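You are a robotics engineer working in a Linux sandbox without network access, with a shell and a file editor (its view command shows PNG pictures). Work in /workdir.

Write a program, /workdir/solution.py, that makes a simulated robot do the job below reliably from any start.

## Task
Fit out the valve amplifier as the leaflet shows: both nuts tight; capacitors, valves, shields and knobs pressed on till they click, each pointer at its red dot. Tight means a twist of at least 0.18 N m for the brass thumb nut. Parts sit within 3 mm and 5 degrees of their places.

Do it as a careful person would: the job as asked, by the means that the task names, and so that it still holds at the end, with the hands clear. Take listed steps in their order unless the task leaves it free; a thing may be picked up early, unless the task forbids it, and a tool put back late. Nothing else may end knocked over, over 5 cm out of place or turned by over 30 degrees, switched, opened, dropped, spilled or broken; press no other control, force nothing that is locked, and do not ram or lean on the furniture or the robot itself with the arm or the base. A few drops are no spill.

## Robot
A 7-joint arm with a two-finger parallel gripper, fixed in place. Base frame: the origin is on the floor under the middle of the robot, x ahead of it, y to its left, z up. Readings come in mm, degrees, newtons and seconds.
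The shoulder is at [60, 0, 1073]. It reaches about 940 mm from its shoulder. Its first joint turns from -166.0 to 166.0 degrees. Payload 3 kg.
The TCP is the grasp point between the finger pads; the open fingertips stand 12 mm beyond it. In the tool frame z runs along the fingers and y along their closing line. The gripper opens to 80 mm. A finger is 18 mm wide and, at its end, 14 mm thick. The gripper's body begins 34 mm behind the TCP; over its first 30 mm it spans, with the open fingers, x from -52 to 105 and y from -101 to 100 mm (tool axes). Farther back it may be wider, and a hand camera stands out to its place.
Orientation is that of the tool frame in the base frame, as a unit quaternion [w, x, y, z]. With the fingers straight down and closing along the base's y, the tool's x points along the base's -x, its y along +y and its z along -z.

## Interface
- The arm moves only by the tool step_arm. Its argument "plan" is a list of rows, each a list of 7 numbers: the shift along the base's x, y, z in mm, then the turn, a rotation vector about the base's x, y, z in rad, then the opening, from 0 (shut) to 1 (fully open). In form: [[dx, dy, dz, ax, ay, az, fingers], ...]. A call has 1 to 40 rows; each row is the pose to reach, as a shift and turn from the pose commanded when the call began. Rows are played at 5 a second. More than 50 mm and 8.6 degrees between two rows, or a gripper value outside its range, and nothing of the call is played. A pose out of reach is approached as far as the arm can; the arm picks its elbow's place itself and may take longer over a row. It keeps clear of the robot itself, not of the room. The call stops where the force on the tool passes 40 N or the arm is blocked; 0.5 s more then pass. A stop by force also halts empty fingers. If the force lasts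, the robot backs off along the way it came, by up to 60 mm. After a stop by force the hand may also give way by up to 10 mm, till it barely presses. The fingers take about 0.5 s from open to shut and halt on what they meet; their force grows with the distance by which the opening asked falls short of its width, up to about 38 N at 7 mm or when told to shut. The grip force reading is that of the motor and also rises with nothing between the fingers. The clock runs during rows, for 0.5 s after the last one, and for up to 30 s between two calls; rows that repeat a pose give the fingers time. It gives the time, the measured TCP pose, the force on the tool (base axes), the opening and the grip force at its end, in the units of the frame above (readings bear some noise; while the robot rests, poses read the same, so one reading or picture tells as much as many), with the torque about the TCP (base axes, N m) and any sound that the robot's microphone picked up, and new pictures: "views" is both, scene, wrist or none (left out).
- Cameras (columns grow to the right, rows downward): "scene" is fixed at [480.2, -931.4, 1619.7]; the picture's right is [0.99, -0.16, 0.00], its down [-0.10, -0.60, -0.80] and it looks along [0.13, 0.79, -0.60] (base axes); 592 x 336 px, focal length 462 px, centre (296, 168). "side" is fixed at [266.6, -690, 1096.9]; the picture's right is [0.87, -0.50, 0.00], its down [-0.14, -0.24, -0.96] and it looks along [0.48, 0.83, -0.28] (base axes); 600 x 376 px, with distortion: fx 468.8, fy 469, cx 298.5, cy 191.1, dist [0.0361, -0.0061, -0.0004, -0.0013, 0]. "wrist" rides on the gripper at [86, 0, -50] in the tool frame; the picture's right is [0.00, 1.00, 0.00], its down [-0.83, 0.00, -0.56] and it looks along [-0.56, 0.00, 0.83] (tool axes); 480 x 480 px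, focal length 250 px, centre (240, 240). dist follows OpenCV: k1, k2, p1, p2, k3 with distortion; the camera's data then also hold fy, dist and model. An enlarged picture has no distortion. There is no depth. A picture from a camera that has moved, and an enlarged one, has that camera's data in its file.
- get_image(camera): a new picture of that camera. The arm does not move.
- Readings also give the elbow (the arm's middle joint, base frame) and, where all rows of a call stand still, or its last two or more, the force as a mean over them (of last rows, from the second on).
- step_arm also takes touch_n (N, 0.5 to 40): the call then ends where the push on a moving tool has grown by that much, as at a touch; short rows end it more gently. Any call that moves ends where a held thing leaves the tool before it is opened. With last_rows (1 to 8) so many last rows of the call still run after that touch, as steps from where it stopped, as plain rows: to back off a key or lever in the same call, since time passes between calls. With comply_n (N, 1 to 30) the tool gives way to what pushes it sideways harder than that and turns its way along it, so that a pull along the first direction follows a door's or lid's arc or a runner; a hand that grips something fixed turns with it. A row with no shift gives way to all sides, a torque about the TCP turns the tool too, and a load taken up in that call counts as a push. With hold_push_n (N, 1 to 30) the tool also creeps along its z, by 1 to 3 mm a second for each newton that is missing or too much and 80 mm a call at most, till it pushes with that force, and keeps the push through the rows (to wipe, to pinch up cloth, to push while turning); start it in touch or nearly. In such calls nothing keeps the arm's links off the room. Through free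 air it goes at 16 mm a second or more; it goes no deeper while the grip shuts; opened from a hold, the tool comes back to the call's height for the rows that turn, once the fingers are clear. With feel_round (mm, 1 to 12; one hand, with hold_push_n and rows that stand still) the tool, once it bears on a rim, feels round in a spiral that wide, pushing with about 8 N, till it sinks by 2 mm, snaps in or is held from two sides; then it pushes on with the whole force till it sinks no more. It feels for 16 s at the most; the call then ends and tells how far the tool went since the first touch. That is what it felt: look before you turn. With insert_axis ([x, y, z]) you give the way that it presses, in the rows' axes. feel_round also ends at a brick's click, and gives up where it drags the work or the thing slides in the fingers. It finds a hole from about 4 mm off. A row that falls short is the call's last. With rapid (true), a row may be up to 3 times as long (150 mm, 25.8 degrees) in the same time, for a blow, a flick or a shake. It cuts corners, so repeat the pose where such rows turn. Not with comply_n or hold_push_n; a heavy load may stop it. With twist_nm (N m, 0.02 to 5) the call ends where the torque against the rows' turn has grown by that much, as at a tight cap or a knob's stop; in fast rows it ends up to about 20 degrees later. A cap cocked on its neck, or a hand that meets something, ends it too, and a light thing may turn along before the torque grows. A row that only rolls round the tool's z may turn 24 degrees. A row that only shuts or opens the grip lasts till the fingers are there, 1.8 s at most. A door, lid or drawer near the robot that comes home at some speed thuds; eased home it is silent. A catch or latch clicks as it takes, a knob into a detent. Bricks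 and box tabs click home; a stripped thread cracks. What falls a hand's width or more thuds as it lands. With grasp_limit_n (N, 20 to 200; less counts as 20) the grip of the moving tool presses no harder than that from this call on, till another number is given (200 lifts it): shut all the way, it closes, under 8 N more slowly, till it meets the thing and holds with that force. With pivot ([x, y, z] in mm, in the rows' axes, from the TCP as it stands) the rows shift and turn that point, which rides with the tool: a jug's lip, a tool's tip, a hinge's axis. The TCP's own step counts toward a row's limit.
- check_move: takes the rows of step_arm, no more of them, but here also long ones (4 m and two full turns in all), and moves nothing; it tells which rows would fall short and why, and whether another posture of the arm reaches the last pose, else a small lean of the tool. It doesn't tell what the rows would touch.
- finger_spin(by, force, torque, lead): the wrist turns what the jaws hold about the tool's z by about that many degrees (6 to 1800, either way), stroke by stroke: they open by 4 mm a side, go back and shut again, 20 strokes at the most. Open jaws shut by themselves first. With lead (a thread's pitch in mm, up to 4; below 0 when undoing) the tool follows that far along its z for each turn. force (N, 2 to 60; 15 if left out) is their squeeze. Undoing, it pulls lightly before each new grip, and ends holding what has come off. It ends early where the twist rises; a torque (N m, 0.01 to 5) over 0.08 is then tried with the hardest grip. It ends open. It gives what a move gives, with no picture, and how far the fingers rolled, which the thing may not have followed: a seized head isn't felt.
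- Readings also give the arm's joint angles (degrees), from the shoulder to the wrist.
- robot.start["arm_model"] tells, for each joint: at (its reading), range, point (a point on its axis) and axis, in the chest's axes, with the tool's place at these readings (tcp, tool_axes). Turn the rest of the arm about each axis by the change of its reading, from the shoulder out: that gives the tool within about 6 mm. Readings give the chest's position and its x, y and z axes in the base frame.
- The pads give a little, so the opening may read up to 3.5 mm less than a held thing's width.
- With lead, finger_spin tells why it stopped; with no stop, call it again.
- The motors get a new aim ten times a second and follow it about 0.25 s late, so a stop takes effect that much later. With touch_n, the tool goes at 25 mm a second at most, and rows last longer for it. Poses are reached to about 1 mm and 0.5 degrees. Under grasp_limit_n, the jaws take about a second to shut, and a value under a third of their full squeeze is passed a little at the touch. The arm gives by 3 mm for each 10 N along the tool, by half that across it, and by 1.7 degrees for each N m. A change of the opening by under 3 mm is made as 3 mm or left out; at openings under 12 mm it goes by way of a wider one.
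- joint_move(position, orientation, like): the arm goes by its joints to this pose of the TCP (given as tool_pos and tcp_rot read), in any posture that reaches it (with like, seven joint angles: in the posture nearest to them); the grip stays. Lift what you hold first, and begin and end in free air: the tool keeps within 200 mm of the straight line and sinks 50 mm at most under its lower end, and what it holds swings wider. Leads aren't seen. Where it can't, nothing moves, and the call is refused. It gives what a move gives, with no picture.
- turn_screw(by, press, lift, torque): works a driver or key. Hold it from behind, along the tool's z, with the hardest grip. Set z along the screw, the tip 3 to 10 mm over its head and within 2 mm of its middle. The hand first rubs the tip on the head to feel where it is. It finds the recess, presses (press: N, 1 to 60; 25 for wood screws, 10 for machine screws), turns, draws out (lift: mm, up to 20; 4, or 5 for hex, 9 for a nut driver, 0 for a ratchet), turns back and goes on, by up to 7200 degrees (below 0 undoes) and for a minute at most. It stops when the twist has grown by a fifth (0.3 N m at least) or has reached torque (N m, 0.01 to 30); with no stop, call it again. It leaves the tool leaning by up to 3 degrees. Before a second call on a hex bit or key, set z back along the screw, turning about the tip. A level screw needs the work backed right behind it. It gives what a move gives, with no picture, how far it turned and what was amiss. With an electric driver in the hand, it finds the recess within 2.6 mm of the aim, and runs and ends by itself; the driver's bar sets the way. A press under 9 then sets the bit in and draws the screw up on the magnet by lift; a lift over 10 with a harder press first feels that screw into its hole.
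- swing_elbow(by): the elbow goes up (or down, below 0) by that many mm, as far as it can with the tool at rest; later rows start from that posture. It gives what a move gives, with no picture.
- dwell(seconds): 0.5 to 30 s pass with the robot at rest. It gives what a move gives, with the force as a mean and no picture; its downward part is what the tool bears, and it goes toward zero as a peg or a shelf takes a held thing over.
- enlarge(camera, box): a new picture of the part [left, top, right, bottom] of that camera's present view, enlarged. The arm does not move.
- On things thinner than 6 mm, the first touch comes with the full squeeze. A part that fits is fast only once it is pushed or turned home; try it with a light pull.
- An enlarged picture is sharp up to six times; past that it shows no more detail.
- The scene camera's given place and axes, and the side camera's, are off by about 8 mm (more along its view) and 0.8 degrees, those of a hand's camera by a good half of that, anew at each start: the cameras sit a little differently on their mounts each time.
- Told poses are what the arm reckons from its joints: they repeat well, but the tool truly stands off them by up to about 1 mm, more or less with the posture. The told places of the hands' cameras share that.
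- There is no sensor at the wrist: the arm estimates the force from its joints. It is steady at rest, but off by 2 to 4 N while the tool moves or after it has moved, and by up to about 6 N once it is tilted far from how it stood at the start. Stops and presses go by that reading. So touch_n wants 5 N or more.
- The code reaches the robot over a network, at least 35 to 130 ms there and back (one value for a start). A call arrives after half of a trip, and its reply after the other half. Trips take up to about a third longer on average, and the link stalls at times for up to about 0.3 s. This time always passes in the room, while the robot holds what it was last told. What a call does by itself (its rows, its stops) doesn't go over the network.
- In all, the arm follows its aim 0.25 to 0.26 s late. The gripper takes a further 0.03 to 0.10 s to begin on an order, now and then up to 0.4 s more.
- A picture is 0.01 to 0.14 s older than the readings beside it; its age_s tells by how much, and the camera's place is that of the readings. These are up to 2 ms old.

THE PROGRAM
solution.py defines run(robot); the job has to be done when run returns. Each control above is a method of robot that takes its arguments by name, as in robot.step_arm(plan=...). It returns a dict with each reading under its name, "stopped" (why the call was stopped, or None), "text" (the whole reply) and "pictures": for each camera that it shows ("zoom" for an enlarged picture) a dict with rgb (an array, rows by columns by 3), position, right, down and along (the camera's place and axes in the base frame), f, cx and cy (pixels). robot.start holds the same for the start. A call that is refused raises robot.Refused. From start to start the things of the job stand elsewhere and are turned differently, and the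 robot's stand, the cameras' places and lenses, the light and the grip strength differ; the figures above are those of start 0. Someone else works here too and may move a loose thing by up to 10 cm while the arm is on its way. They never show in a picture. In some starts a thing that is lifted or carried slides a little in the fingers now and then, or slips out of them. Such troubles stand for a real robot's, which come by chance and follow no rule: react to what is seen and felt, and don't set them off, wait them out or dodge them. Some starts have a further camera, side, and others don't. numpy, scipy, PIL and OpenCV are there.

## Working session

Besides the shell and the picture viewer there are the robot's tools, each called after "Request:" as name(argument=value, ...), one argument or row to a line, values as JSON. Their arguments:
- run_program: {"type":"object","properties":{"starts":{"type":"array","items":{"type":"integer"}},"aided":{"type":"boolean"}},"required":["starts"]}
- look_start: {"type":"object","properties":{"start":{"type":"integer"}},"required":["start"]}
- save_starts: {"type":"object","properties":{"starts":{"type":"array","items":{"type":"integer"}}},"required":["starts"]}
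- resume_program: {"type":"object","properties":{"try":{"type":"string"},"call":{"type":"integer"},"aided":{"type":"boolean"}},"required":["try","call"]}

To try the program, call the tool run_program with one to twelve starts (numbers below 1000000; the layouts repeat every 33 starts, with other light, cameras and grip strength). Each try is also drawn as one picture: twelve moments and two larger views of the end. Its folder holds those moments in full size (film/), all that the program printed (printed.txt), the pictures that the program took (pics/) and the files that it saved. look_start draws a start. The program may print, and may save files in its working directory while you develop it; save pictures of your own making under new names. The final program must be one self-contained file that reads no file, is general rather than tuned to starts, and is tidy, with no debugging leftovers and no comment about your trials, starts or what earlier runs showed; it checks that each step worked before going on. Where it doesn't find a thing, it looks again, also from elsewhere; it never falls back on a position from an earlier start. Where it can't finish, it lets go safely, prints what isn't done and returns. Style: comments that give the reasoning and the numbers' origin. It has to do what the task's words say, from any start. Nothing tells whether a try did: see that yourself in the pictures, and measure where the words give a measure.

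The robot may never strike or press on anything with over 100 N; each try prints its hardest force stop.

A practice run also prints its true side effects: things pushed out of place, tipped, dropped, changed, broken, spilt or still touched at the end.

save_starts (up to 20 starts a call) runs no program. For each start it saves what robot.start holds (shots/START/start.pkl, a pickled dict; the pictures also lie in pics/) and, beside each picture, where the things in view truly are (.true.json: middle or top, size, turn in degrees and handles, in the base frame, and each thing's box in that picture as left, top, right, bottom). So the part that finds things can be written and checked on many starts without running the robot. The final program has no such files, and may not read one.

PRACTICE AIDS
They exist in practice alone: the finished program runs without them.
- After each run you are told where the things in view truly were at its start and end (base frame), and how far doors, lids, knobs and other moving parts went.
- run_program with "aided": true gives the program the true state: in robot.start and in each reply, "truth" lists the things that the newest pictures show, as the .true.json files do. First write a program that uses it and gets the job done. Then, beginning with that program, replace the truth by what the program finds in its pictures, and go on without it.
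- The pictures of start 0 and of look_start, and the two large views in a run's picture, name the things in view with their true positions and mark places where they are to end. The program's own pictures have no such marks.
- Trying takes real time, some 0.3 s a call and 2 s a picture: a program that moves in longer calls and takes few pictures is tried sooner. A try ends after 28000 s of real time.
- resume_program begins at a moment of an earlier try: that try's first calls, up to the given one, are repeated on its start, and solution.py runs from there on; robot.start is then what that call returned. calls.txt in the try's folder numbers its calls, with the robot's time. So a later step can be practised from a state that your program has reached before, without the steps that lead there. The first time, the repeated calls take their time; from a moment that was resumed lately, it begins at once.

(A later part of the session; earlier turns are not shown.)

```bash
cd /workdir && cat src/g_job.py
```

```text
# ---------------------------------------------------------------------------------------------
# The job
# ---------------------------------------------------------------------------------------------

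# The rack's frame: origin in its middle. Holder rings, and the middle of its near rim.
RACK_RINGS = [([(34, y) for y in (-72, 0, 72)], 14.3), ([(-34, y) for y in (-72, 0, 72)], 10.9)]
RACK_RIM = -141.0


def rack_drawing(eye):
    return marks_drawing([(places, [(r, 0, 1, 1), (r, 5, 1, None)]) for places, r in RACK_RINGS], eye)


@dataclass
class Hold:
    """A part in the fingers: its foot in tool axes, the hand's tilt at which it stands upright,
    and the hand's yaw at which a knob's pointer lies along the base's x."""
    kind: Kind
    foot: np.ndarray
    tilt: float
    zero_yaw: float
    gap: float
    home: np.ndarray


class Job:
    def __init__(self, robot):
        self.robot = robot
        self.arm = Arm(robot)
        self.deck = None
        self.white = None
        self.loose = []
        self.fitted = []
        self.hold = None
        self.rack = None
        self.rack_drawn = 0.0

    # ----- what stands where -----

    def on_deck(self, place, z=0.0):
        return self.deck[:3] + rot_z(self.deck[3]) @ [*place, z]

    @property
    def floor(self):
        return self.deck[2] - DECK_HEIGHT + TRAY_FLOOR

    def standing(self, but=None):
        fitted = [Part(kind, self.on_deck(place, kind.seat)) for kind, place in self.fitted]
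        return [part for part in self.loose + fitted if part is not but]

    def posts(self, but=None):
        return [part.post for part in self.standing(but)]

    def obstacles(self, near, but=None):
        points = np.concatenate([chassis_surface() @ rot_z(self.deck[3]).T + self.deck[:3]]
                                + [part.surface() for part in self.standing(but)])
        return points[(np.hypot(*(points - near)[:, :2].T) < 150) & (points[:, 2] > near[2] - 30)]

    def safe_height(self):
        """The TCP's height at which the fingers and what they hold pass 15 mm over everything."""
        top = max([self.deck[2] + 57] + [post[3] for post in self.posts()])
        return top + 15 + max(16, self.hold.kind.grip if self.hold else 0)

    def go_over(self, tcp, yaw, tilt, **options):
        """Up, across and down to the TCP."""
        arm = self.arm
        z = max(self.safe_height(), min(arm.tcp[2], tcp[2]))
        stations = [(np.r_[tcp[:2], max(z, tcp[2])], yaw, tilt)]
        if arm.tcp[2] < z - 3:
            stations.insert(0, np.r_[arm.tcp[:2], z])
        if tcp[2] < z - 1:
            stations.append(tcp)
        arm.travel(*stations, **options)

    # ----- looking -----

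    def view_of(self, point, yaw, tilt, distance):
        """A picture with the point in the middle of the camera's gaze, or as near to that as the
        arm reaches."""
        axes = hand_axes(yaw, tilt)
        tcp = point - axes @ (distance * GAZE + MOUNT_AT)
        while spare_reach(tcp, axes) < 10:
            tcp = tcp + 0.01 * (SHOULDER - tcp) * [1, 1, 0]
        if self.deck is None:
            self.arm.travel((tcp, yaw, tilt), rest=2, views="wrist")
        else:
            self.go_over(tcp, yaw, tilt, rest=2, views="wrist")
        return self.arm.view

    def find_chassis(self):
        """Looks down on the bench from high up, at one place after another."""
        heights = range(700, 900, 15) if self.deck is None else [self.deck[2]]
        for x, y in ((660, 100), (620, -200), (620, 380), (480, 100), (760, 100)):
            view = self.view_of(np.array([x, y, SHOULDER[2] - 280]), 0, 0, 430)
            deck, share = find_deck(view, heights)
            if share > 0.55:
                self.deck = deck
                return
        raise Trouble("the chassis is not to be seen")

    def calibrate(self):
        """The camera sits some mm off its told place. Views of the deck with the hand turned
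        and tilted in several ways tell that error, since the deck stays where it is."""
        for _ in range(3):
            self.find_chassis()
            views = [self.view_of(self.deck[:3], yaw, tilt, distance) for yaw, tilt, distance in
                     ((0, 0, 240), (-70, 20, 250), (0, -20, 230), (90, 20, 250), (165, 0, 240), (165, 20, 210))]
            error, deck, share = solve_mount(views, [find_deck(view, [self.deck[2]])[0] for view in views])
            log('calibrated', error, deck, share)
            if share > 0.8:
                self.arm.mount_error, self.deck = error, deck
                self.white = deck_colour(views, deck)
                return
        raise Trouble("the views of the chassis don't agree")

    def track_deck(self, view):
        """Brings the chassis' place up to date. Returns how far it has moved."""
        posts = self.posts() + self.held_post()
        deck, share = align([view], deck_drawing, level_pose, self.deck, (4, 2, 1, 1), posts, [3, 3, 0.5, 1])
        log('deck', deck - self.deck, share)
        if share < 0.55:
            deck, share = find_deck(view, [self.deck[2]], self.held_post())
            log('deck searched', deck - self.deck, share)
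            if share < 0.5:
                before = self.deck
                self.find_chassis()
                return max(5.0, np.linalg.norm(self.deck[:2] - before[:2]))
        moved = np.linalg.norm(deck[:2] - self.deck[:2]) + 2.5 * abs(deck[3] - self.deck[3])
        self.deck = deck
        return moved

    def held_post(self):
        if not self.hold:
            return []
        return [Part(self.hold.kind, self.arm.tcp + self.arm.axes @ self.hold.foot).post]

    def missing(self, kind):
        have = [p.kind for p in self.loose] + [k for k, _ in self.fitted] + [self.hold and self.hold.kind]
        return len(kind.places) - sum(k is kind for k in have)

    def survey(self, middle, yaws):
        """Two pictures of the bench round the middle; what is known to be there is checked,
        and what is missing is sought."""
        middle = np.r_[middle[:2], self.floor]
        views = [self.view_of(middle, yaw, 0, 360) for yaw in yaws]
        for part in list(self.loose):
            shown = [v for v in views if v.shows(part.foot + np.outer([0, part.kind.height], UP)).all()]
            if len(shown) == len(views) and self.score(views, part) < 0.3:
                self.loose.remove(part)
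        # The small valve is the least distinct, so it is sought among what the others leave.
        for kind in sorted(KINDS, key=lambda kind: kind is SMALL_VALVE):
            if self.missing(kind) > 0:
                for score, foot in search_parts(views, self.white, kind, middle, 230, self.posts()):
                    taken = any(np.hypot(*(foot - p.foot)[:2]) < p.kind.radius + kind.radius - 5
                                for p in self.standing())
                    if score > 0.38 and not taken and self.missing(kind) > 0:
                        self.loose.append(Part(kind, foot))
                        log('found', kind.name, foot, score)

    def score(self, views, part):
        posts = self.posts(part)
        foot, share = align(views, part.kind.drawing, level_pose, part.foot, (3, 1.5, 1), posts, [3, 3, 0.5])
        return share * tint_match(views, self.white, part.kind, foot[None], posts)[0]

    def find_parts(self, kinds):
        """Looks beside the chassis, then wider, till all parts of these kinds are found."""
        spots = [((-10, 320), (90, 0)), ((-10, -320), (0, -80)), ((0, 0), (-40, 60)),
                 ((-10, 460), (10, 100)), ((-10, -460), (-90, -10)), ((-10, 300), (160, -40)), ((-10, -300), (50, 140))]
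        for place, yaws in spots:
            if all(self.missing(kind) <= 0 for kind in kinds):
                return
            self.survey(self.on_deck(place), yaws)

    # ----- choosing the grasp -----

    def best_yaw(self, points, tcp, tilt, gap, yaws=None):
        """Of the hand's yaws at this tilt, the best as (merit, room, yaw): room counts up to 12 mm,
        and a yaw near the last joint's middle a little."""
        best = (-99.0, -99.0, 0.0)
        for yaw in yaws_for(tcp) if yaws is None else yaws:
            axes = hand_axes(yaw, tilt)
            if spare_reach(tcp, axes) > 0:
                room = clearance(points, tcp, axes, gap)
                best = max(best, (min(room, 12) - abs(yaw - bearing(tcp - SHOULDER)) / 60, room, yaw))
        return best

    def seat_obstacles(self, kind, place):
        """What the hand has to keep clear of at the seat: all but what lies under the part."""
        seat = self.on_deck(place, kind.seat)
        points = self.obstacles(seat + kind.grip * UP)
        return points[(np.hypot(*(points - seat)[:, :2].T) > kind.radius + 1) & (points[:, 2] > seat[2] + 1)]

    def plan(self, part, place, pointer=None):
        """The hand's yaw and tilt for taking the part, and the least room that the hand then has
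        there or at the seat. The hand stays upright where it can."""
        kind = part.kind
        here, there = part.foot + kind.grip * UP, self.on_deck(place, kind.seat + kind.grip)
        around_here, around_there = self.obstacles(here, part), self.seat_obstacles(kind, place)
        best = (-999.0, -99.0, 0.0, 0.0)
        for tilt in (0, -5, 5, -10, 10, -15, 15, -20, 20, -25, 25) if kind.grip > 15 else (0,):
            if best[0] > 12 - 0.3 * abs(tilt):
                break
            merit, room, yaw = self.best_yaw(around_there, there, tilt, 2 * kind.radius + 8)
            # A knob has to be taken with the hand at the right angle to its pointer.
            yaws = None if pointer is None else [yaw + wrap(pointer - self.deck[3])]
            merit_here, room_here, yaw = self.best_yaw(around_here, here, tilt, 2 * kind.radius + 14, yaws)
            best = max(best, (min(merit, merit_here) - 0.3 * abs(tilt), min(room, room_here), yaw, tilt))
        return best[1:]

    # ----- the rack -----

    def rack_guess(self):
        """The rack's pose from the valves that stand in its rings."""
        big = [p.foot for p in self.loose if p.kind in (POWER_VALVE, RECTIFIER)]
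        small = [p.foot for p in self.loose if p.kind is SMALL_VALVE]
        rings = np.array([(*place, 0) for places, _ in RACK_RINGS for place in places])
        best = (0, None)
        for a in big:
            for b in small:
                if abs(np.linalg.norm(a - b) - 68) < 4:
                    yaw = bearing(a - b)
                    for y in (-72, 0, 72):
                        middle = (a + b) / 2 - rot_z(yaw) @ [0, y, 0]
                        spots = rings @ rot_z(yaw).T + middle
                        hits = sum(np.linalg.norm(spots - foot, axis=1).min() < 8 for foot in big + small)
                        if hits > best[0]:
                            best = (hits, np.r_[middle, yaw])
        return best[1]

    def slide_rack(self, distance):
        """Pinches the rack's near rim and slides it by so much along its own x."""
        arm = self.arm
        views = [self.view_of(self.rack[:3], self.rack[3] + yaw, 0, 270) for yaw in (0, 90)]
        posts = [post for post in self.posts() if post[4] > 0]
        self.rack, share = align(views, lambda eye: rack_drawing(eye), level_pose, self.rack, (6, 3, 1.5, 1),
                                 [(x, y, z0 + 8, z1, r - 2) for x, y, z0, z1, r in posts], [5, 5, 1, 2])
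        log('rack', self.rack, share)
        if share < 0.4:
            raise Trouble("the rack is not where it was")
        axes = rot_z(self.rack[3])
        options = []
        for y in (36, -36):
            # Midway between two shields; the fingertips end 2.5 mm over the rack's floor.
            tcp = np.r_[(self.rack[:3] + axes @ [RACK_RIM, y, 0])[:2], self.floor + 14.5]
            options.append((clearance(self.obstacles(tcp), tcp, hand_axes(self.rack[3] + 90), 22) + y / 100, tcp))
        room, tcp = max(options, key=lambda option: option[0])
        log('pinch', room, tcp)
        if room < 0.5:
            raise Trouble("there is no room to take hold of the rack")
        arm.opening = 22
        self.go_over(tcp + 30 * UP, self.rack[3] + 90, 0, rest=2)
        arm.travel((tcp + 22 * UP, self.rack[3] + 90, 0), rest=2)
        if arm.move((tcp, self.rack[3] + 90, 0), pace=5, touch_n=6):
            raise Trouble("the hand met something over the rack's rim")
        arm.grip(0)
        log('pinched', arm.gap)
        start = arm.tcp
        if 2 < arm.gap < 12:
            arm.move(start + axes @ [distance, 0, 0], pace=5, touch_n=20)
        shift = (arm.tcp - start) * [1, 1, 0]
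        arm.grip(20)
        arm.travel(arm.tcp + 30 * UP, pace=8)
        for part in self.loose:
            if (abs((part.foot - self.rack[:3]) @ axes) < [145, 115, 20]).all():
                part.foot = part.foot + shift
        self.rack[:3] += shift
        self.rack_drawn -= shift @ axes[:, 0]

    def draw_within_reach(self, part, place):
        """The rack's far corner may lie beyond a hand that leans by 20 degrees; then the rack is
        drawn nearer, as far as needed and no farther than the bench can carry it."""
        self.rack = self.rack_guess()
        if self.rack is None:
            return
        tcp, away = part.foot + part.kind.grip * UP, rot_z(self.rack[3])[:, 0]
        for distance in range(0, 80, 5):
            if spare_reach(tcp - distance * away, hand_axes(self.rack[3] + 20, -20)) > 2:
                break
        if distance:
            self.slide_rack(-max(distance, 20))

    # ----- taking -----

    def pointer(self, view, foot):
        """The bearing of the white line on a knob's top."""
        angles = np.arange(0, 360, 1.0)
        ray = np.c_[np.cos(np.radians(angles)), np.sin(np.radians(angles)), 0 * angles]
        points = foot + KNOB.height * UP + ray[:, None] * np.linspace(5, 9.5, 10)[:, None]
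        # The knob is red, so the line stands out best in green and blue.
        light = view.sample(view.project(points))[..., 1:].mean((1, 2))
        off = wrap(angles - angles[ndimage.gaussian_filter1d(light, 6, mode="wrap").argmax()])
        weight = np.clip(light - (light.max() + light[(abs(off) > 25) & (abs(off) < 45)].mean()) / 2, 0, None)
        weight *= abs(off) < 25
        return wrap(angles[abs(off).argmin()] + weight @ off / weight.sum())

    def close_look(self, part):
        """The part's exact place from an enlarged picture; None if it isn't there."""
        kind = part.kind
        reach = kind.radius + 6
        view = self.arm.zoom([part.foot + [x, y, z] for x in (-reach, reach) for y in (-reach, reach)
                              for z in (0, kind.height)])
        posts = self.posts(part)
        foot, share = align([view], kind.drawing, level_pose, part.foot, (4, 2, 1, 0.6), posts, [3, 3, 0.05])
        tint = tint_match([view], self.white, kind, foot[None], posts)[0]
        log('close', kind.name, foot, foot - part.foot, share, tint)
        if share * tint < 0.25:
            return None
        part.foot = foot
        return view

    def choose(self, kind):
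        if not any(part.kind is kind for part in self.loose):
            self.find_parts([kind])
        parts = [part for part in self.loose if part.kind is kind]
        if not parts:
            raise Trouble(f"no {kind.name} is to be seen")
        return min(parts, key=lambda part: np.linalg.norm(part.foot - SHOULDER))

    def take(self, kind, place):
        arm = self.arm
        part = self.choose(kind)
        room, yaw, tilt = self.plan(part, place)
        if room < 6 or abs(tilt) > 20:
            self.draw_within_reach(part, place)
            room, yaw, tilt = self.plan(part, place)
        log('plan', kind.name, room, yaw, tilt)
        if room < 0:
            raise Trouble(f"there is no room to take the {kind.name}")
        arm.opening = min(80, 2 * kind.radius + 14)
        over = (kind.height + 30) * UP
        self.go_over(part.foot + over, yaw, tilt if kind is not KNOB else 0, rest=2)
        view = self.close_look(part)
        if view is None:
            self.loose.remove(part)
            self.survey(part.foot, (0, 90) if part.foot[1] > self.deck[1] else (0, -80))
            raise Trouble(f"the {kind.name} is not where it was")
        pointer = 0.0
        if kind is KNOB:
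            pointer = self.pointer(view, part.foot)
            room, yaw, tilt = self.plan(part, place, pointer)
            log('pointer', pointer, room, yaw, tilt)
            arm.travel((part.foot + over, yaw, tilt))
        tcp = part.foot + kind.grip * UP
        arm.travel((part.foot + (kind.height + 20) * UP, yaw, tilt), rest=2)
        stopped = arm.move((tcp, yaw, tilt), pace=5, rest=2, touch_n=7)
        log('down', arm.tcp - tcp, arm.yaw - yaw, arm.lean, stopped)
        if arm.tcp[2] > tcp[2] + 2.5:
            raise Trouble(f"the hand met something over the {kind.name}")
        foot = (part.foot - arm.tcp) @ arm.axes * [1, 0, 1]
        arm.grip(0)
        log('gripped', arm.gap, arm.reply['gripper_force'], arm.reply['wrist_force'])
        self.loose.remove(part)
        if not -5 < arm.gap - 2 * kind.radius < 2:
            arm.grip(min(80, max(arm.gap, 2 * kind.radius) + 14))
            raise Trouble(f"the fingers shut to {arm.gap} mm, not on a {kind.name}")
        self.hold = Hold(kind, foot, arm.tilt, arm.yaw - pointer, arm.gap, part.foot)
        self.check_hold()
        arm.travel(arm.tcp + 12 * UP, pace=6, rest=0)

    def held_pose(self, x):
        """Where the held part is if it has slid by x[:2] across and along the hand and turned by
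        x[2] about the closing line."""
        arm, hold = self.arm, self.hold
        upright = hand_axes(0, hold.tilt).T
        axes = self.in_view.tool_axes @ turn([0, x[2], 0])
        return axes @ upright, self.in_view.tcp + self.in_view.tool_axes @ [x[0], 0, x[1]] + axes @ hold.foot

    def check_hold(self):
        arm, hold = self.arm, self.hold
        kind = hold.kind
        foot = arm.tcp + arm.axes @ hold.foot
        reach = kind.radius + 4
        self.in_view = arm.zoom([foot + [x, y, z] for x in (-reach, reach) for y in (-reach, reach)
                                 for z in (-6, kind.height + 4)])
        shape = kind.shape[2:] if kind in (POWER_VALVE, RECTIFIER, SMALL_VALVE) else kind.shape
        x, share = align([self.in_view], lambda eye: outline(shape, eye, 1.0), self.held_pose, np.zeros(3),
                         (3, 1.5, 0.8, 0.5), spread=[3, 3, 4])
        log('held', kind.name, x, share, arm.gap)
        keep('held', kind=kind.name, view=self.in_view, foot=hold.foot, tilt=hold.tilt, x=x)

    # ----- fitting -----

    def seat_pose(self, place, height, yaw):
        """The hand's pose that has the held part upright with its foot so high over the deck."""
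        hold = self.hold
        return self.on_deck(place, height) - hand_axes(yaw, hold.tilt) @ hold.foot, yaw, hold.tilt

    def foot_height(self):
        return (self.arm.tcp + self.arm.axes @ self.hold.foot)[2] - self.deck[2]

    def bring(self, place):
        """Carries the held part to just over its fitting. Returns the hand's yaw."""
        arm, hold = self.arm, self.hold
        kind = hold.kind
        for _ in range(4):
            there = self.on_deck(place, kind.seat + kind.grip)
            yaws = [hold.zero_yaw + self.deck[3]] if kind is KNOB else None
            _, room, yaw = self.best_yaw(self.seat_obstacles(kind, place), there, hold.tilt, hold.gap + 8, yaws)
            log('bring', room, yaw)
            tcp, _, _ = self.seat_pose(place, kind.entry + 12, yaw)
            self.go_over(np.r_[tcp[:2], self.safe_height()], yaw, hold.tilt, pace=30, rest=2, views="wrist")
            if self.track_deck(arm.view) < 4:
                self.check_hold()
                return hold.zero_yaw + self.deck[3] if kind is KNOB else yaw
        raise Trouble("the chassis doesn't keep its place")

    def heard_click(self):
        return bool(re.search(r"heard:.*(snap|click)", self.arm.reply["text"]))

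    def lower(self, place, yaw):
        """Lowers the held part onto its fitting till it bears."""
        arm, kind = self.arm, self.hold.kind
        arm.travel(self.seat_pose(place, kind.entry + 12, yaw), pace=20, rest=1)
        arm.travel(self.seat_pose(place, kind.entry + 4, yaw), pace=5, rest=2)
        log('over', arm.tcp - self.seat_pose(place, kind.entry + 4, yaw)[0], arm.yaw - yaw, arm.lean, arm.reply['wrist_force'])
        stopped = arm.move(self.seat_pose(place, kind.seat - 3, yaw), pace=4, touch_n=7)
        log('lowered', self.foot_height(), arm.reply['wrist_force'], bool(stopped), self.heard_click())

    def press(self):
        """Pushes the held part home. Push fits take up to 25 N, and the force reading may be 4 N off."""
        arm = self.arm
        clicked = self.heard_click()
        for options in (dict(hold_push_n=20), dict(hold_push_n=30), dict(hold_push_n=30, feel_round=3)):
            if clicked:
                break
            arm.stay(8, insert_axis=[0, 0, -1], **options)
            clicked = self.heard_click()
            log('pressed', options, self.foot_height(), arm.reply['wrist_force'], clicked, arm.reply['stopped'])
        return clicked

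    def let_go(self):
        """Eases the push off (the arm gives 0.3 mm a newton), opens and rises."""
        arm = self.arm
        if arm.push > 8:
            arm.step([[0, 0, 0.3 * (arm.push - 5), 0, 0, 0]] * 2)
        log('eased', self.foot_height(), arm.reply['wrist_force'])
        arm.grip(min(80, 2 * self.hold.kind.radius + 10))
        kind, self.hold = self.hold.kind, None
        arm.travel(arm.tcp + (kind.height - kind.grip + 22) * UP, pace=12, rest=0)

    def tighten(self):
        """Runs the nut down its thread (1 mm pitch) till the twist rises."""
        for _ in range(8):
            reply = self.arm.note(self.robot.finger_spin(by=1080, force=20, torque=0.3, lead=1.0))
            log('spun', self.foot_height(), self.arm.yaw, reply['stopped'], reply['text'].split('\n')[-1])
            if "rose to the torque" in reply["text"]:
                return True
        return False

    def check_seat(self, kind, place):
        """How far over its seat the part is seen to be, or None if it isn't seen there."""
        seat = self.on_deck(place, kind.seat)
        part = Part(kind, seat)
        reach = kind.radius + 6
        view = self.arm.zoom([seat + [x, y, z] for x in (-reach, reach) for y in (-reach, reach)
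                              for z in (0, kind.height + 6)])
        shape = kind.shape[2:] if kind in (POWER_VALVE, RECTIFIER, SMALL_VALVE) else kind.shape
        posts = [p.post for p in self.standing() if np.hypot(*(p.foot - seat)[:2]) > 5]
        foot, share = align([view], lambda eye: outline(shape, eye, 1.0), level_pose, seat, (4, 2, 1, 0.6), posts, [0.3, 0.3, 4])
        log('seat', kind.name, foot - seat, share, wrap(self.pointer(view, foot) - self.deck[3]) if kind is KNOB else '')
        keep('seat', kind=kind.name, view=view, foot=seat)

    def fit(self, kind, place):
        self.take(kind, place)
        yaw = self.bring(place)
        self.lower(place, yaw)
        if kind in (TRANSFORMER, DISC, NUT):
            if self.foot_height() > kind.entry - 3:
                self.arm.stay(8, insert_axis=[0, 0, -1], hold_push_n=10, feel_round=3)
                log('felt', self.foot_height(), self.arm.reply['stopped'])
                self.arm.move(self.arm.tcp - (self.foot_height() - kind.seat + 3) * UP, pace=4, touch_n=7)
                log('lowered', self.foot_height())
            done = self.tighten() if kind is NUT else self.foot_height() < kind.seat + 2
        else:
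            done = self.press()
        self.let_go()
        self.check_seat(kind, place)
        self.fitted.append((kind, place))
        log('DONE' if done else 'FAILED', kind.name, place)

    def do(self):
        self.calibrate()
        self.find_parts(KINDS)
        for kind in KINDS:
            for place in kind.places:
                for attempt in range(4):
                    try:
                        self.fit(kind, place)
                        break
                    except Trouble as trouble:
                        print(trouble)
                        log('TROUBLE', trouble)
                        keep('trouble', view=self.arm.look())
                        if self.hold:
                            if self.arm.gap > 5:
                                return
                            self.hold = None
                            self.arm.grip(60)
                            self.survey(self.arm.tcp, (0, 70))
            if kind is RECTIFIER and self.rack_drawn > 5:
                self.slide_rack(self.rack_drawn)
        self.view_of(self.deck[:3], 0, 0, 330)


def run(robot):
    Job(robot).do()
```

```bash
cd /workdir && ls runs/014_start0 && cat runs/014_start0/log.txt
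```

```text
calls.txt
film
film.png
keep.pkl
log.txt
pics
printed.txt
raw.txt
solution.py
   7     27 calibrated [-1.39 -0.27 -7.02 -0.42  0.09 -0.1 ] [698.28 123.2  791.09  -1.58] 0.91
   9     36 found capacitor [802.44 502.68 744.36] 0.73
   9     36 found capacitor [802.15 358.58 745.07] 0.69
   9     36 found power valve [734.32 430.61 744.91] 0.75
   9     36 found power valve [734.36 358.64 744.64] 0.69
   9     36 found rectifier [734.44 502.39 744.52] 0.64
   9     36 found shield [598.21 430.5  744.94] 0.88
   9     36 found shield [598.11 358.83 744.77] 0.88
   9     36 found shield [598.44 502.48 744.94] 0.85
   9     36 found small valve [666.46 502.42 745.04] 0.69
   9     36 found small valve [929.9  408.6  743.77] 0.46
  11     50 found transformer [ 799.5  -251.18  743.3 ] 0.81
  11     50 found transformer [ 800.49 -146.93  743.98] 0.80
  11     50 found clamp disc [ 718.99 -249.84  744.31] 0.94
  11     50 found clamp disc [ 720.38 -145.97  744.25] 0.89
  11     50 found thumb nut [ 656.13 -160.27  743.87] 0.90
  11     50 found thumb nut [ 655.13 -233.22  743.69] 0.89
  11     50 found knob [ 599.77 -196.3   744.05] 0.89
  11     50 found knob [ 598.96 -268.12  744.05] 0.73
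  11     50 found knob [ 600.79 -124.17  744.16] 0.65
  17     80 found small valve [ 566.14 -523.63  744.27] 0.42
  17     80 plan transformer 13.00 -16.22 0
  19     85 close transformer [ 800.48 -146.79  743.95] [-0.01  0.14 -0.03] 0.93 0.93
  21     90 down [ 0.12 -0.02  0.08] -0.10 [0.11 0.02 0.  ] None
  22     91 gripped 56.30 38.10 [-0.4, -0.2, 1.5]
  23     91 held transformer [ 0.09 -0.04 -0.45] 0.83 56.30
  24     93 bring 13.00 5.54
  25     97 deck [ 0.37  0.09  0.26 -0.03] 0.87
  26     97 held transformer [ 0.27 -0.32  0.05] 0.95 56.00
  28    100 over [-0.24  0.22  0.22] -0.04 [-0.1   0.35 -0.  ] [0.0, 0.6, -4.0]
  29    105 lowered -0.18 [-0.8, 0.1, -2.3] True False
  29    105 eased -0.18 [-0.8, 0.1, -2.3]
  32    108 seat transformer [-0.09 -0.09 -0.14] 0.80 
  32    108 DONE transformer (60, -115)
  32    108 plan transformer 13.02 -13.76 0
  34    113 close transformer [ 799.49 -250.84  743.45] [-0.01  0.34  0.15] 0.97 0.91
  36    117 down [ 0.39 -0.08 -0.21] -0.25 [-0.21 -0.14  0.  ] None
  37    119 gripped 56.30 38.10 [-2.4, 0.9, 1.1]
  38    119 held transformer [ 0.47 -0.3  -0.1 ] 0.91 56.30
  39    120 bring 13.11 23.63
  40    127 deck [-0.41 -0.16 -0.3   0.04] 0.97
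  41    127 held transformer [ 0.55 -0.41  0.17] 0.94 56.30
  43    130 over [ 0.04 -0.02 -0.5 ] -0.08 [ 0.11 -0.02 -0.  ] [-0.4, 0.6, -4.6]
  44    135 lowered -0.10 [1.2, 0.0, 1.6] False False
  44    135 eased -0.10 [1.2, 0.0, 1.6]
  47    139 seat transformer [-1.15 -0.42  0.17] 0.92 
  47    139 DONE transformer (60, 115)
  47    139 plan clamp disc 11.77 -47.46 0
  49    144 close clamp disc [ 720.33 -145.53  744.2 ] [-0.05  0.44 -0.05] 0.92 0.98
  51    148 down [ 0.48 -0.08  0.63] 0.28 [ 0.05 -0.11 -0.  ] None
  52    150 gripped 38.00 37.70 [0.1, 0.1, 1.7]
  53    150 held clamp disc [-0.43 -0.24  0.1 ] 0.97 38.00
  54    151 bring 25.00 5.54
  55    156 deck [ 0.34  0.06  0.24 -0.02] 0.82
  56    156 held clamp disc [-0.3  -0.37  0.28] 0.87 38.00
  58    159 over [0.04 0.09 0.41] -0.27 [-0.11  0.12 -0.  ] [-0.1, 0.6, 1.3]
  59    162 lowered 35.91 [0.0, -0.8, 3.5] True False
  59    162 eased 35.91 [0.0, -0.8, 3.5]
  62    165 seat clamp disc [ 0.69 -0.16  0.01] 0.93 
  62    165 DONE clamp disc (60, -115)
  62    165 plan clamp disc 25.00 -15.76 0
  64    170 close clamp disc [ 719.34 -249.83  744.26] [ 0.36  0.01 -0.05] 0.96 0.99
  66    174 down [ 0.36 -0.37  0.26] 0.13 [0.23 0.03 0.  ] None
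  67    175 gripped 38.00 37.90 [-0.9, -0.3, 1.5]
  68    175 held clamp disc [-0.34 -0.39  0.15] 0.91 38.00
  69    177 bring 25.00 23.62
  70    183 deck [-0.31 -0.03 -0.18  0.05] 0.94
  71    183 held clamp disc [-0.14 -0.56  0.21] 0.93 38.00
  73    186 over [-0.16 -0.1   0.05] 0.03 [-0.25 -0.07  0.  ] [-1.0, 0.4, 1.0]
  74    189 lowered 35.85 [-0.7, 0.0, 4.8] False False
  74    189 eased 35.85 [-0.7, 0.0, 4.8]
  77    193 seat clamp disc [0.47 0.53 0.34] 0.96 
  77    193 DONE clamp disc (60, 115)
  77    193 plan thumb nut 14.77 -30.05 0
  79    198 close thumb nut [ 656.58 -161.04  743.81] [ 0.45 -0.77 -0.06] 0.98 0.98
  81    203 down [ 0.6  -0.27  0.19] -0.08 [-0.2  0.3 -0. ] None
  82    204 gripped 26.10 38.20 [0.0, 0.3, 1.4]
  83    204 held thumb nut [-0.87  0.24  0.88] 0.99 26.10
  84    206 bring 25.00 5.54
  85    210 deck [ 0.13 -0.03  0.26 -0.09] 0.82
  86    210 held thumb nut [-1.08  0.38  0.84] 1.00 26.10
  88    214 over [ 0.38 -0.34  0.45] -0.04 [-0.31  0.7  -0.  ] [0.3, 0.0, -0.1]
  89    216 lowered 49.55 [-0.4, 0.3, 1.5] True False
  90    277 spun 45.75 -125.23 None strokes: 7
  91    337 spun 42.95 -126.36 None strokes: 6
  92    402 spun 42.05 -126.10 None strokes: 6
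  93    465 spun 42.34 3.67 None strokes: 6
  94    516 spun 42.25 159.13 the twist at the wrist rose to the torque asked for stopped: the twist at the wrist rose to the torque asked for
  94    516 eased 42.25 [1.6, -0.4, -0.4]
  97    519 seat thumb nut [-1.09  0.2  -0.65] 0.95 
  97    519 DONE thumb nut (60, -115)
  97    519 plan thumb nut 22.98 -16.40 0
  99    526 close thumb nut [ 656.23 -233.63  743.63] [ 1.1  -0.41 -0.06] 1.00 0.98
 101    530 down [ 0.34  0.33 -0.34] -0.04 [-0.11 -0.02  0.  ] None
 102    532 gripped 25.80 38.00 [-0.5, 1.8, -0.1]
 103    532 held thumb nut [-0.49  0.11  0.71] 0.97 25.80
 104    534 bring 25.00 23.62
 105    540 deck [-0.62 -0.52  0.05 -0.13] 0.99
 106    540 held thumb nut [-0.6   0.14  0.83] 0.99 25.80
 108    544 over [0.49 0.17 0.14] 0.15 [-0.18  0.27 -0.  ] [1.0, -0.7, 0.2]
 109    545 lowered 49.24 [0.6, 0.0, 0.4] True False
 110    606 spun 44.84 -97.70 None strokes: 7
 111    667 spun 42.15 -97.87 None strokes: 6
 112    730 spun 42.14 -29.80 the twist at the wrist rose to the torque asked for stopped: the twist at the wrist rose to the torque asked for
 112    730 eased 42.14 [-0.6, -0.1, -0.7]
 115    733 seat thumb nut [ 0.81 -0.51 -1.56] 0.97 
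 115    733 DONE thumb nut (60, 115)
 115    733 plan capacitor 4.75 10.79 -15
 117    738 close capacitor [801.3  358.72 745.05] [-0.85  0.14 -0.01] 0.94 0.70
 119    742 down [ 0.09 -0.93  0.65] 0.23 [  0.16 -15.14  -0.02] None
 120    744 gripped 23.80 38.30 [-0.7, -0.4, 1.1]
 121    744 held capacitor [-2.9   1.3   0.29] 0.85 23.80
 122    746 bring 16.19 2.40
 123    751 deck [-0.21  0.42 -0.16  0.03] 0.86
 124    751 held capacitor [-2.72  1.18  0.12] 0.90 23.80
 126    755 over [ 0.02 -0.38 -0.7 ] -0.10 [ -0.08 -15.29   0.01] [-0.4, 0.4, 0.6]
 127    757 lowered 5.90 [1.3, -1.0, 1.4] True False
 128    759 pressed {'hold_push_n': 20} 0.40 [-3.9, -2.8, 19.6] True None
 129    760 eased 0.40 [-1.6, -2.6, 13.0]
 132    764 seat capacitor [ 2.18 -0.23 -0.28] 0.76 
 132    764 DONE capacitor (62, -30)
 134    772 rack [700.37 430.87 744.77   0.04] 0.75
 134    772 pinch 2.18 [559.34 466.76 758.74]
 138    781 pinched 4.60
 141    789 plan capacitor 11.51 21.52 -20
 143    795 close capacitor [740.26 503.75 744.26] [ 1.92  1.36 -0.09] 0.94 0.94
 145    800 down [ 0.45  0.23 -0.27] 0.03 [  0.05 -20.07  -0.01] None
 146    801 gripped 23.80 38.10 [-0.1, 0.3, 0.2]
 147    801 held capacitor [-1.84  0.71  0.54] 0.85 23.80
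 148    803 bring 12.68 37.18
 149    808 deck [ 0.13 -0.18  0.37  0.11] 0.88
 150    808 held capacitor [-1.76  0.65  0.68] 0.85 23.80
 152    813 over [ 0.36 -0.54  1.32] 0.31 [  0.15 -20.37  -0.03] [-0.7, -0.7, 1.8]
 153    815 lowered 11.71 [-0.1, -0.4, 1.5] True False
 154    817 pressed {'hold_push_n': 20} 10.61 [-0.5, 1.4, 19.2] False None
 155    819 pressed {'hold_push_n': 30} 9.21 [2.6, 3.1, 29.6] False None
 156    824 pressed {'hold_push_n': 30, 'feel_round': 3} -0.08 [-3.8, -2.2, 4.4] True stopped in row 8: it sank and bears again, or is held from two sides; the commanded pose is now the measured one
 156    824 eased -0.08 [-3.8, -2.2, 4.4]
 159    828 seat capacitor [ 0.07 -0.28  1.68] 0.38 
 159    828 DONE capacitor (62, 30)
 159    828 plan power valve 18.52 35.42 0
 161    832 close power valve [672.95 359.06 744.62] [ 2.68  0.73 -0.02] 0.90 0.69
 163    837 down [ 0.04 -0.21 -0.26] -0.04 [-0.22  0.07 -0.  ] None
 164    839 gripped 29.00 38.20 [0.0, -0.4, 0.2]
 165    839 held power valve [0.   0.83 3.02] 0.71 29.00
 166    840 bring 25.00 9.35
 167    846 deck [-0.01 -0.05 -0.12 -0.15] 0.83
 168    846 held power valve [-2.33  1.19 -2.06] 0.79 29.00
 170    850 over [ 0.36  0.08 -0.34] -0.06 [0.35 0.09 0.  ] [0.9, 0.4, 0.0]
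 171    852 lowered 7.06 [0.1, 0.4, -0.7] True False
 172    854 pressed {'hold_push_n': 20} 0.96 [-4.2, 0.1, 12.9] True None
 173    855 eased 0.87 [-0.2, -0.1, 7.8]
 176    858 seat power valve [ 0.52 -0.17 -0.84] 0.96 
 176    858 DONE power valve (-4, -75)
 176    858 plan power valve 13.14 40.19 0
 178    864 close power valve [672.89 431.12 744.89] [ 2.67  0.81 -0.02] 0.86 0.73
 180    869 down [0.08 0.22 0.01] 0.05 [ 0.07 -0.15 -0.  ] None
 181    870 gripped 28.40 38.40 [-0.7, 0.2, 0.3]
 182    870 held power valve [-0.25  1.09  1.75] 0.76 28.40
 183    872 bring 13.16 15.98
 184    877 deck [-0.26 -0.15 -0.15 -0.02] 0.84
 185    877 held power valve [-0.5   1.26  1.69] 0.73 28.40
 187    882 over [ 0.44 -0.27  0.22] 0.01 [0.13 0.1  0.  ] [0.0, 0.6, -0.7]
 188    883 lowered 9.22 [1.3, 0.1, 0.6] True False
 189    886 pressed {'hold_push_n': 20} 1.82 [-2.8, -2.0, 12.7] True None
 190    886 eased 1.72 [-1.4, -1.1, 8.6]
 193    890 seat power valve [ 0.72  0.72 -0.88] 0.87 
 193    890 DONE power valve (-4, 0)
 193    890 plan rectifier 13.94 44.44 0
 195    895 close rectifier [672.87 503.05 744.51] [ 2.53  0.95 -0.  ] 0.87 0.66
 197    900 down [ 0.71 -0.42 -0.44] 0.07 [-0.09 -0.21  0.  ] None
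 198    902 gripped 34.20 37.40 [0.7, -0.4, -0.2]
 199    902 held rectifier [-1.08  0.93  2.96] 0.69 34.20
 200    903 bring 14.73 22.28
 201    909 deck [ 0.17  0.18 -0.18  0.07] 0.91
 202    909 held rectifier [-1.7   1.06  3.21] 0.67 34.20
 204    913 over [ 0.08 -0.15 -0.74] 0.10 [ 0.25 -0.52 -0.  ] [-0.4, 0.5, -1.1]
 205    915 lowered 9.06 [0.4, -0.9, 2.0] True False
 206    917 pressed {'hold_push_n': 20} 1.06 [-1.7, -1.7, 14.0] True None
 207    918 eased 1.07 [1.7, -1.4, 9.2]
 210    922 seat rectifier [ 1.01 -0.12  0.14] 0.89 
 210    922 DONE rectifier (-4, 75)
 212    930 rack [638.53 431.32 744.98   0.01] 0.82
 212    930 pinch 1.37 [497.52 467.3  758.67]
 216    939 pinched 4.60
 219    946 plan small valve 13.27 -40.97 -5
 222    956 close small valve [ 567.91 -525.66  744.27] [ 1.77 -2.02  0.  ] 0.16 0.51
 224    964 found small valve [ 533.57 -640.51  744.16] 0.39
 224    964 TROUBLE the small valve is not where it was
 225    964 Traceback (most recent call last):
  File "solution.py", line 1133, in do
    self.fit(kind, place)
    ~~~~~~~~^^^^^^^^^^^^^
  File "solution.py", line 1109, in fit
    self.take(kind, place)
    ~~~~~~~~~^^^^^^^^^^^^^
  File "solution.py", line 981, in take
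    raise Trouble(f"the {kind.name} is not where it was")
<run_path>.Trouble: the small valve is not where it was

During handling of the above exception, another exception occurred:

Traceback (most recent call last):
  File "solution.py", line 1180, in run
    try: _run(_Spy(robot))
         ~~~~^^^^^^^^^^^^^
  File "solution.py", line 1151, in run
    Job(robot).do()
    ~~~~~~~~~~~~~^^
  File "solution.py", line 1138, in do
    keep('trouble', view=self.arm.look())
                         ~~~~~~~~~~~~~^^
  File "solution.py", line 623, in look
    self.note(self.robot.get_image(camera="wrist"))
    ~~~~~~~~~^^^^^^^^^^^^^^^^^^^^^^^^^^^^^^^^^^^^^^
  File "solution.py", line 564, in note
    self.gap = reply["finger_gap"]
               ~~~~~^^^^^^^^^^^^^^
KeyError: 'finger_gap'
```

View /workdir/runs/014_start0/film.png

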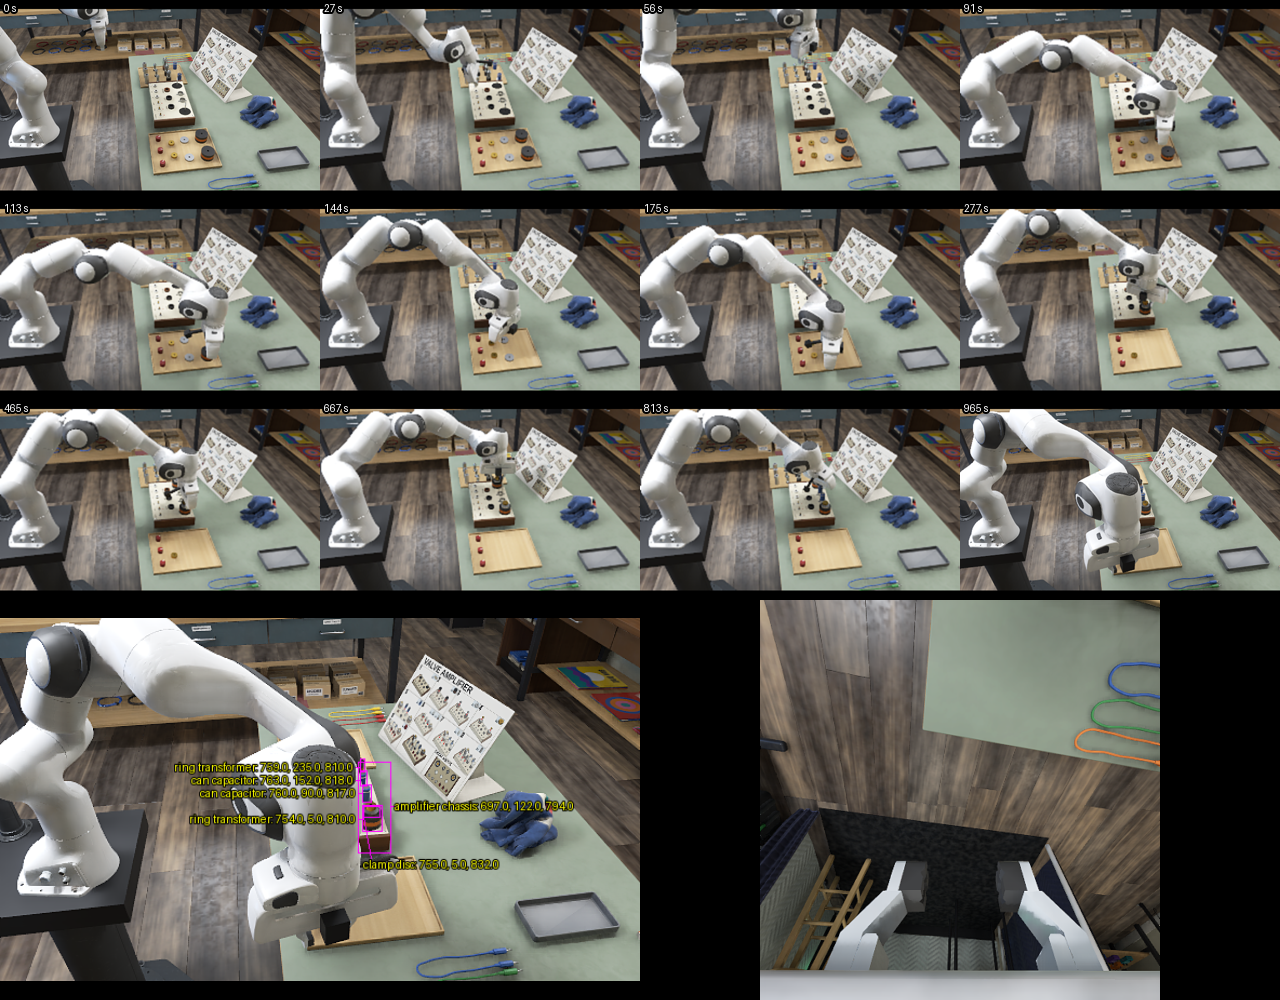

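```bash
cd /workdir && ls runs/014_start0/pics | head -60 && cat dev.py && cat tmp/shapes.py | head -40 && cat t6.py && cat mont.py
```

```text
000_scene.json
000_scene.png
000_side.json
000_side.png
000_wrist.json
000_wrist.png
001_wrist.json
001_wrist.png
002_wrist.json
002_wrist.png
004_wrist.json
004_wrist.png
005_wrist.json
005_wrist.png
007_wrist.json
007_wrist.png
009_wrist.json
009_wrist.png
010_wrist.json
010_wrist.png
012_wrist.json
012_wrist.png
014_wrist.json
014_wrist.png
015_wrist.json
015_wrist.png
017_wrist.json
017_wrist.png
018_wrist.json
018_wrist.png
020_wrist.json
020_wrist.png
021_wrist.json
021_wrist.png
023_wrist.json
023_wrist.png
024_wrist.json
024_wrist.png
026_wrist.json
026_wrist.png
029_zoom.json
029_zoom.png
034_zoom.json
034_zoom.png
036_wrist.json
036_wrist.png
038_zoom.json
038_zoom.png
045_zoom.json
045_zoom.png
048_zoom.json
048_zoom.png
052_zoom.json
052_zoom.png
055_wrist.json
055_wrist.png
057_zoom.json
057_zoom.png
064_zoom.json
064_zoom.png
import glob,pickle,json,sys,time
from PIL import Image
for f in sorted(glob.glob('/workdir/src/[a-e]_*.py')): exec(compile(open(f).read(),f,'exec'))
np.set_printoptions(precision=2,suppress=True,linewidth=200)
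Z6=np.zeros(6)
def draw(v,drawing,axes,origin,posts=(),S=2,img=None,col=(255,0,255)):
    if img is None: img=cv2.resize(v.rgb.astype(np.uint8),None,fx=S,fy=S,interpolation=cv2.INTER_CUBIC)
    P,T,s=drawing((v.eye-origin)@axes); W=P@axes.T+origin
    for u in v.project(W[v.shows(W,posts)]):
        cv2.circle(img,tuple(np.round((u+.5)*S-.5).astype(int)),0,col,-1)
    return img
def tile(ims,cols,name='tmp/m.png'):
    h=max(i.shape[0] for i in ims);w=max(i.shape[1] for i in ims)
    M=np.zeros((h*((len(ims)+cols-1)//cols),w*min(cols,len(ims)),3),np.uint8)
    for k,i in enumerate(ims): M[h*(k//cols):h*(k//cols)+i.shape[0],w*(k%cols):w*(k%cols)+i.shape[1]]=i
    Image.fromarray(M).save('/workdir/'+name)
N=None
SH=dict(
transformer=[(29,0,1,1),(29,12,-1,0),(29,24.3,1,1),(29,36,0,N),(4,36,1,N)],
disc=[(20,0,0,0),(20,8,0,N),(3.5,8,1,N)],
nut=[(13.9,5,0,0),(13.9,15,0,N),(3.2,15,1,N)],
knob=[(12,0,1,1),(12,18.5,0,N),(10.7,20,N,N)],
capacitor=[(12.4,0,1,1),(12.4,38.7,-1,N),(12.4,42.3,1,1),(12.4,48.7,0,N),(11.2,50,N,N),(9.4,50,-1,N)],
shield=[(12.9,0,0,0),(12.9,62,0,N),(6.8,62,1,N)],
power=[(14.3,0,1,N),(14.3,5,N,N),(15.4,7,N,1),(15.4,29,N,N),(14.5,30,N,0),(14.5,71,N,0),(9,79,N,0),(2,83,N,N)],
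rectifier=[(14.3,0,1,N),(14.3,5,N,N),(15.4,7,N,1),(15.4,29,N,N),(14,32,N,0),(18.3,55,N,0),(13.5,81,N,0),(8,89,N,0),(2,93,N,N)],
small=[(10.9,0,1,1),(10.9,5,N,N),(10.3,7,N,0),(10.3,46,N,0),(6,53,N,0),(1.5,57,N,N)])
POS=dict(transformer=(800.3,-146.4),disc=(720.4,-145.5),nut=(656.2,-160.4),knob=(599.8,-196.3),capacitor=(803.2,357.6),shield=(599.2,357.6),power=(735.2,357.6),rectifier=(735.2,501.6),small=(667.2,357.6))
NAMES={'ring transformer':'transformer','clamp disc':'disc','small valve':'small','valve shield':'shield','rectifier valve':'rectifier','power valve':'power','can capacitor':'capacitor'}
def truth_parts(T):
    out=[];seen=set()
    for t in T:
        k=(t['name'],tuple(t['centre']))
        if t['name'] in NAMES and k not in seen: seen.add(k); out.append((NAMES[t['name']],np.array(t['centre'][:2])))
    tr=[p for k,p in out if k=='transformer']; di=[p for k,p in out if k=='disc']
    c=np.mean(tr,0); e=(tr[0]-tr[1])/104*np.sign(tr[0][1]-tr[1][1]); a=(c-np.mean(di,0))/80; a=(a+[e[1],-e[0]]); a/=np.linalg.norm(a); e=np.array([-a[1],a[0]])
    out+=[('nut',c-144*a+s*36*e) for s in(-1,1)]+[('knob',c-200*a+s*72*e) for s in(-1,0,1)]
    return out
def load(s):
    res=pickle.load(open('/workdir/tmp/cal.pkl','rb'))
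    d=pickle.load(open(f'/workdir/runs/013_start{s}/data.pkl','rb'))
    return [View(v['pic'],res[s][4:],80) for v in d['views']],res[s][:4],truth_parts(d['truth'])
STARTS=(34,37,38,39,40,41,43,44,45)
exec(open('/workdir/dev.py').read()); exec(open('tmp/shapes.py').read())
KN=dict(zip('transformer disc nut capacitor power rectifier small shield knob'.split(),KINDS))
R={k:[[],[],[]] for k in KN}
for s in STARTS:
    V,deck,parts=load(s); white=deck_colour(V[1:7],deck); t0=time.time()
    for k,K in KN.items():
        F=[]
        for W,dy in((V[7:9],320),(V[9:11],-320)):
            F+=search_parts(W,white,K,deck[:3]+[0,dy,-47],200)
        tp=[p for kk,p in parts if kk==k]
        for p in tp:
            m=[(sc,f) for sc,f in F if np.linalg.norm(f[:2]-p)<6]
            if not m: print('MISS',s,k,p); continue
            sc,f=max(m,key=lambda a:a[0]); R[k][0].append(sc); R[k][2].append(np.r_[f[:2]-p,f[2]-deck[2]+47])
        for sc,f in F:
            if min(np.linalg.norm(f[:2]-p) for p in tp)>=6:
                near=[kk for kk,p in parts if np.linalg.norm(f[:2]-p)<25]
                R[k][1].append((round(sc,2),near[0] if near else '',s))
    print(s,round(time.time()-t0,1),end='; ')
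print()
for k,(a,b,e) in R.items(): print(k,np.percentile(a,[0,10,50]),sorted([(float(x[0]),*x[1:]) for x in b if x[1]])[::-1][:2],sorted([(float(x[0]),*x[1:]) for x in b if not x[1]])[::-1][:2],np.mean(e,0),np.std(e,0))
import sys
from PIL import Image, ImageDraw
def mont(files,out,cols=3,scale=1,label=True):
    ims=[Image.open(f).convert('RGB') for f in files]
    ims=[i.resize((int(i.width*scale),int(i.height*scale)),Image.LANCZOS) for i in ims]
    w=max(i.width for i in ims);h=max(i.height for i in ims)
    W=Image.new('RGB',(w*min(cols,len(ims)),h*((len(ims)+cols-1)//cols)))
    for k,i in enumerate(ims):
        if label: ImageDraw.Draw(i).text((2,2),files[k].split('/')[-1][:-4],fill=(255,0,255))
        W.paste(i,(w*(k%cols),h*(k//cols)))
    W.save(out)
if __name__=='__main__':
    mont(sys.argv[3:],'/workdir/tmp/m.png',int(sys.argv[1]),float(sys.argv[2]))
```

```bash
cd /workdir && python3 mont.py 2 1.5 runs/014_start0/pics/012_wrist.png runs/014_start0/pics/014_wrist.png; sed -n 88,96p runs/014_start0/raw.txt | cut -c1-600; sed -n 108,113p runs/014_start0/raw.txt | cut -c1-600
```

```text
88 213.7 step_arm {} [754.8, 6.6, 867.9] F[0.3, 0.0, -0.1] T[0.08, 0.12, 0.29] g26.1 j[14.0, 40.8, -16.1, 91.0, 13.0, 50.7, -12.3] []
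89 215.6 step_arm {'touch_n': 7} [755.0, 7.1, 856.0] F[-0.4, 0.3, 1.5] T[0.18, 0.01, 0.2] g26.4 j[13.8, 41.7, -15.6, 91.5, 13.4, 48.8, -12.5] ["stopped in row 6: the force on the tool changed by as much as was asked; the commanded pose now lies on the row's line, as far along as the tool got"]
90 276.9 finger_spin {'by': 1080, 'force': 20, 'torque': 0.3, 'lead': 1.0} [754.0, 6.2, 852.2] F[-0.3, -0.6, 1.4] T[0.21, 0.07, -0.07] g41.5 j[21.2, 44.3, -25.2, 90.5, 23.1, 51.3, 112.6] ['fingers rolled: 1030.0', 'strokes: 7']
91 336.6 finger_spin {'by': 1080, 'force': 20, 'torque': 0.3, 'lead': 1.0} [754.3, 7.1, 849.4] F[0.6, -0.2, 1.3] T[0.11, 0.04, 0.11] g41.5 j[19.7, 43.7, -23.0, 91.4, 21.1, 49.3, 114.8] ['fingers rolled: 900.0', 'strokes: 6']
92 402.0 finger_spin {'by': 1080, 'force': 20, 'torque': 0.3, 'lead': 1.0} [754.2, 6.8, 848.5] F[-0.1, 0.7, 0.7] T[0.08, 0.05, 0.1] g41.5 j[19.3, 43.5, -22.5, 91.7, 20.7, 48.8, 114.7] ['fingers rolled: 900.0', 'strokes: 6']
93 464.6 finger_spin {'by': 1080, 'force': 20, 'torque': 0.3, 'lead': 1.0} [754.0, 6.7, 848.8] F[0.6, 0.0, -0.1] T[0.12, 0.09, 0.14] g42.0 j[-0.4, 40.6, 1.1, 92.8, -0.9, 46.0, -2.7] ['fingers rolled: 651.0', 'strokes: 6']
94 515.9 finger_spin {'by': 1080, 'force': 20, 'torque': 0.3, 'lead': 1.0} [753.7, 6.5, 848.7] F[1.6, -0.4, -0.4] T[0.27, 0.2, 0.21] g40.6 j[-23.4, 45.3, 28.9, 91.3, -26.5, 50.3, -143.7] ['fingers rolled: 384.0', 'strokes: 7', 'stopped: the twist at the wrist rose to the torque asked for']
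95 517.1 step_arm {} [753.7, 6.5, 848.7] F[1.5, -0.4, -0.4] T[0.24, 0.19, 0.2] g37.7 j[-23.4, 45.3, 28.9, 91.3, -26.5, 50.3, -143.7] []
96 518.8 step_arm {} [753.3, 5.8, 870.6] F[-0.2, 1.6, -1.3] T[-0.09, -0.07, 0.03] g37.7 j[-24.1, 43.2, 29.8, 91.5, -25.5, 52.1, -144.3] []
108 543.5 step_arm {} [760.6, 236.4, 867.1] F[1.0, -0.7, 0.2] T[0.15, 0.25, 0.16] g25.8 j[12.2, 48.1, 8.8, 76.8, -8.2, 56.0, -1.0] []
109 545.4 step_arm {'touch_n': 7} [760.8, 236.4, 855.2] F[0.6, 0.0, 0.4] T[0.04, 0.2, 0.21] g25.8 j[12.3, 49.2, 8.7, 76.7, -8.3, 55.0, -1.0] ["stopped in row 6: the force on the tool changed by as much as was asked; the commanded pose now lies on the row's line, as far along as the tool got"]
110 606.5 finger_spin {'by': 1080, 'force': 20, 'torque': 0.3, 'lead': 1.0} [759.8, 236.4, 850.8] F[0.6, 1.1, 1.1] T[0.07, 0.15, -0.01] g40.9 j[29.3, 50.4, -14.8, 76.4, 14.2, 55.6, 109.2] ['fingers rolled: 1020.0', 'strokes: 7']
111 666.9 finger_spin {'by': 1080, 'force': 20, 'torque': 0.3, 'lead': 1.0} [759.6, 235.5, 848.1] F[-0.2, 0.9, -0.8] T[-0.12, -0.03, 0.03] g40.9 j[29.6, 50.1, -15.0, 77.5, 14.8, 54.1, 108.8] ['fingers rolled: 900.0', 'strokes: 6']
112 729.9 finger_spin {'by': 1080, 'force': 20, 'torque': 0.3, 'lead': 1.0} [759.7, 236.2, 848.1] F[-0.6, -0.1, -0.7] T[0.13, -0.11, 0.12] g40.3 j[28.0, 50.1, -12.8, 76.9, 12.3, 54.6, 42.2] ['fingers rolled: 633.0', 'strokes: 7', 'stopped: the twist at the wrist rose to the torque asked for']
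113 731.1 step_arm {} [759.7, 236.2, 848.1] F[-0.6, -0.1, -0.7] T[0.14, -0.1, 0.13] g37.1 j[28.0, 50.1, -12.8, 76.9, 12.3, 54.6, 42.2] []
```

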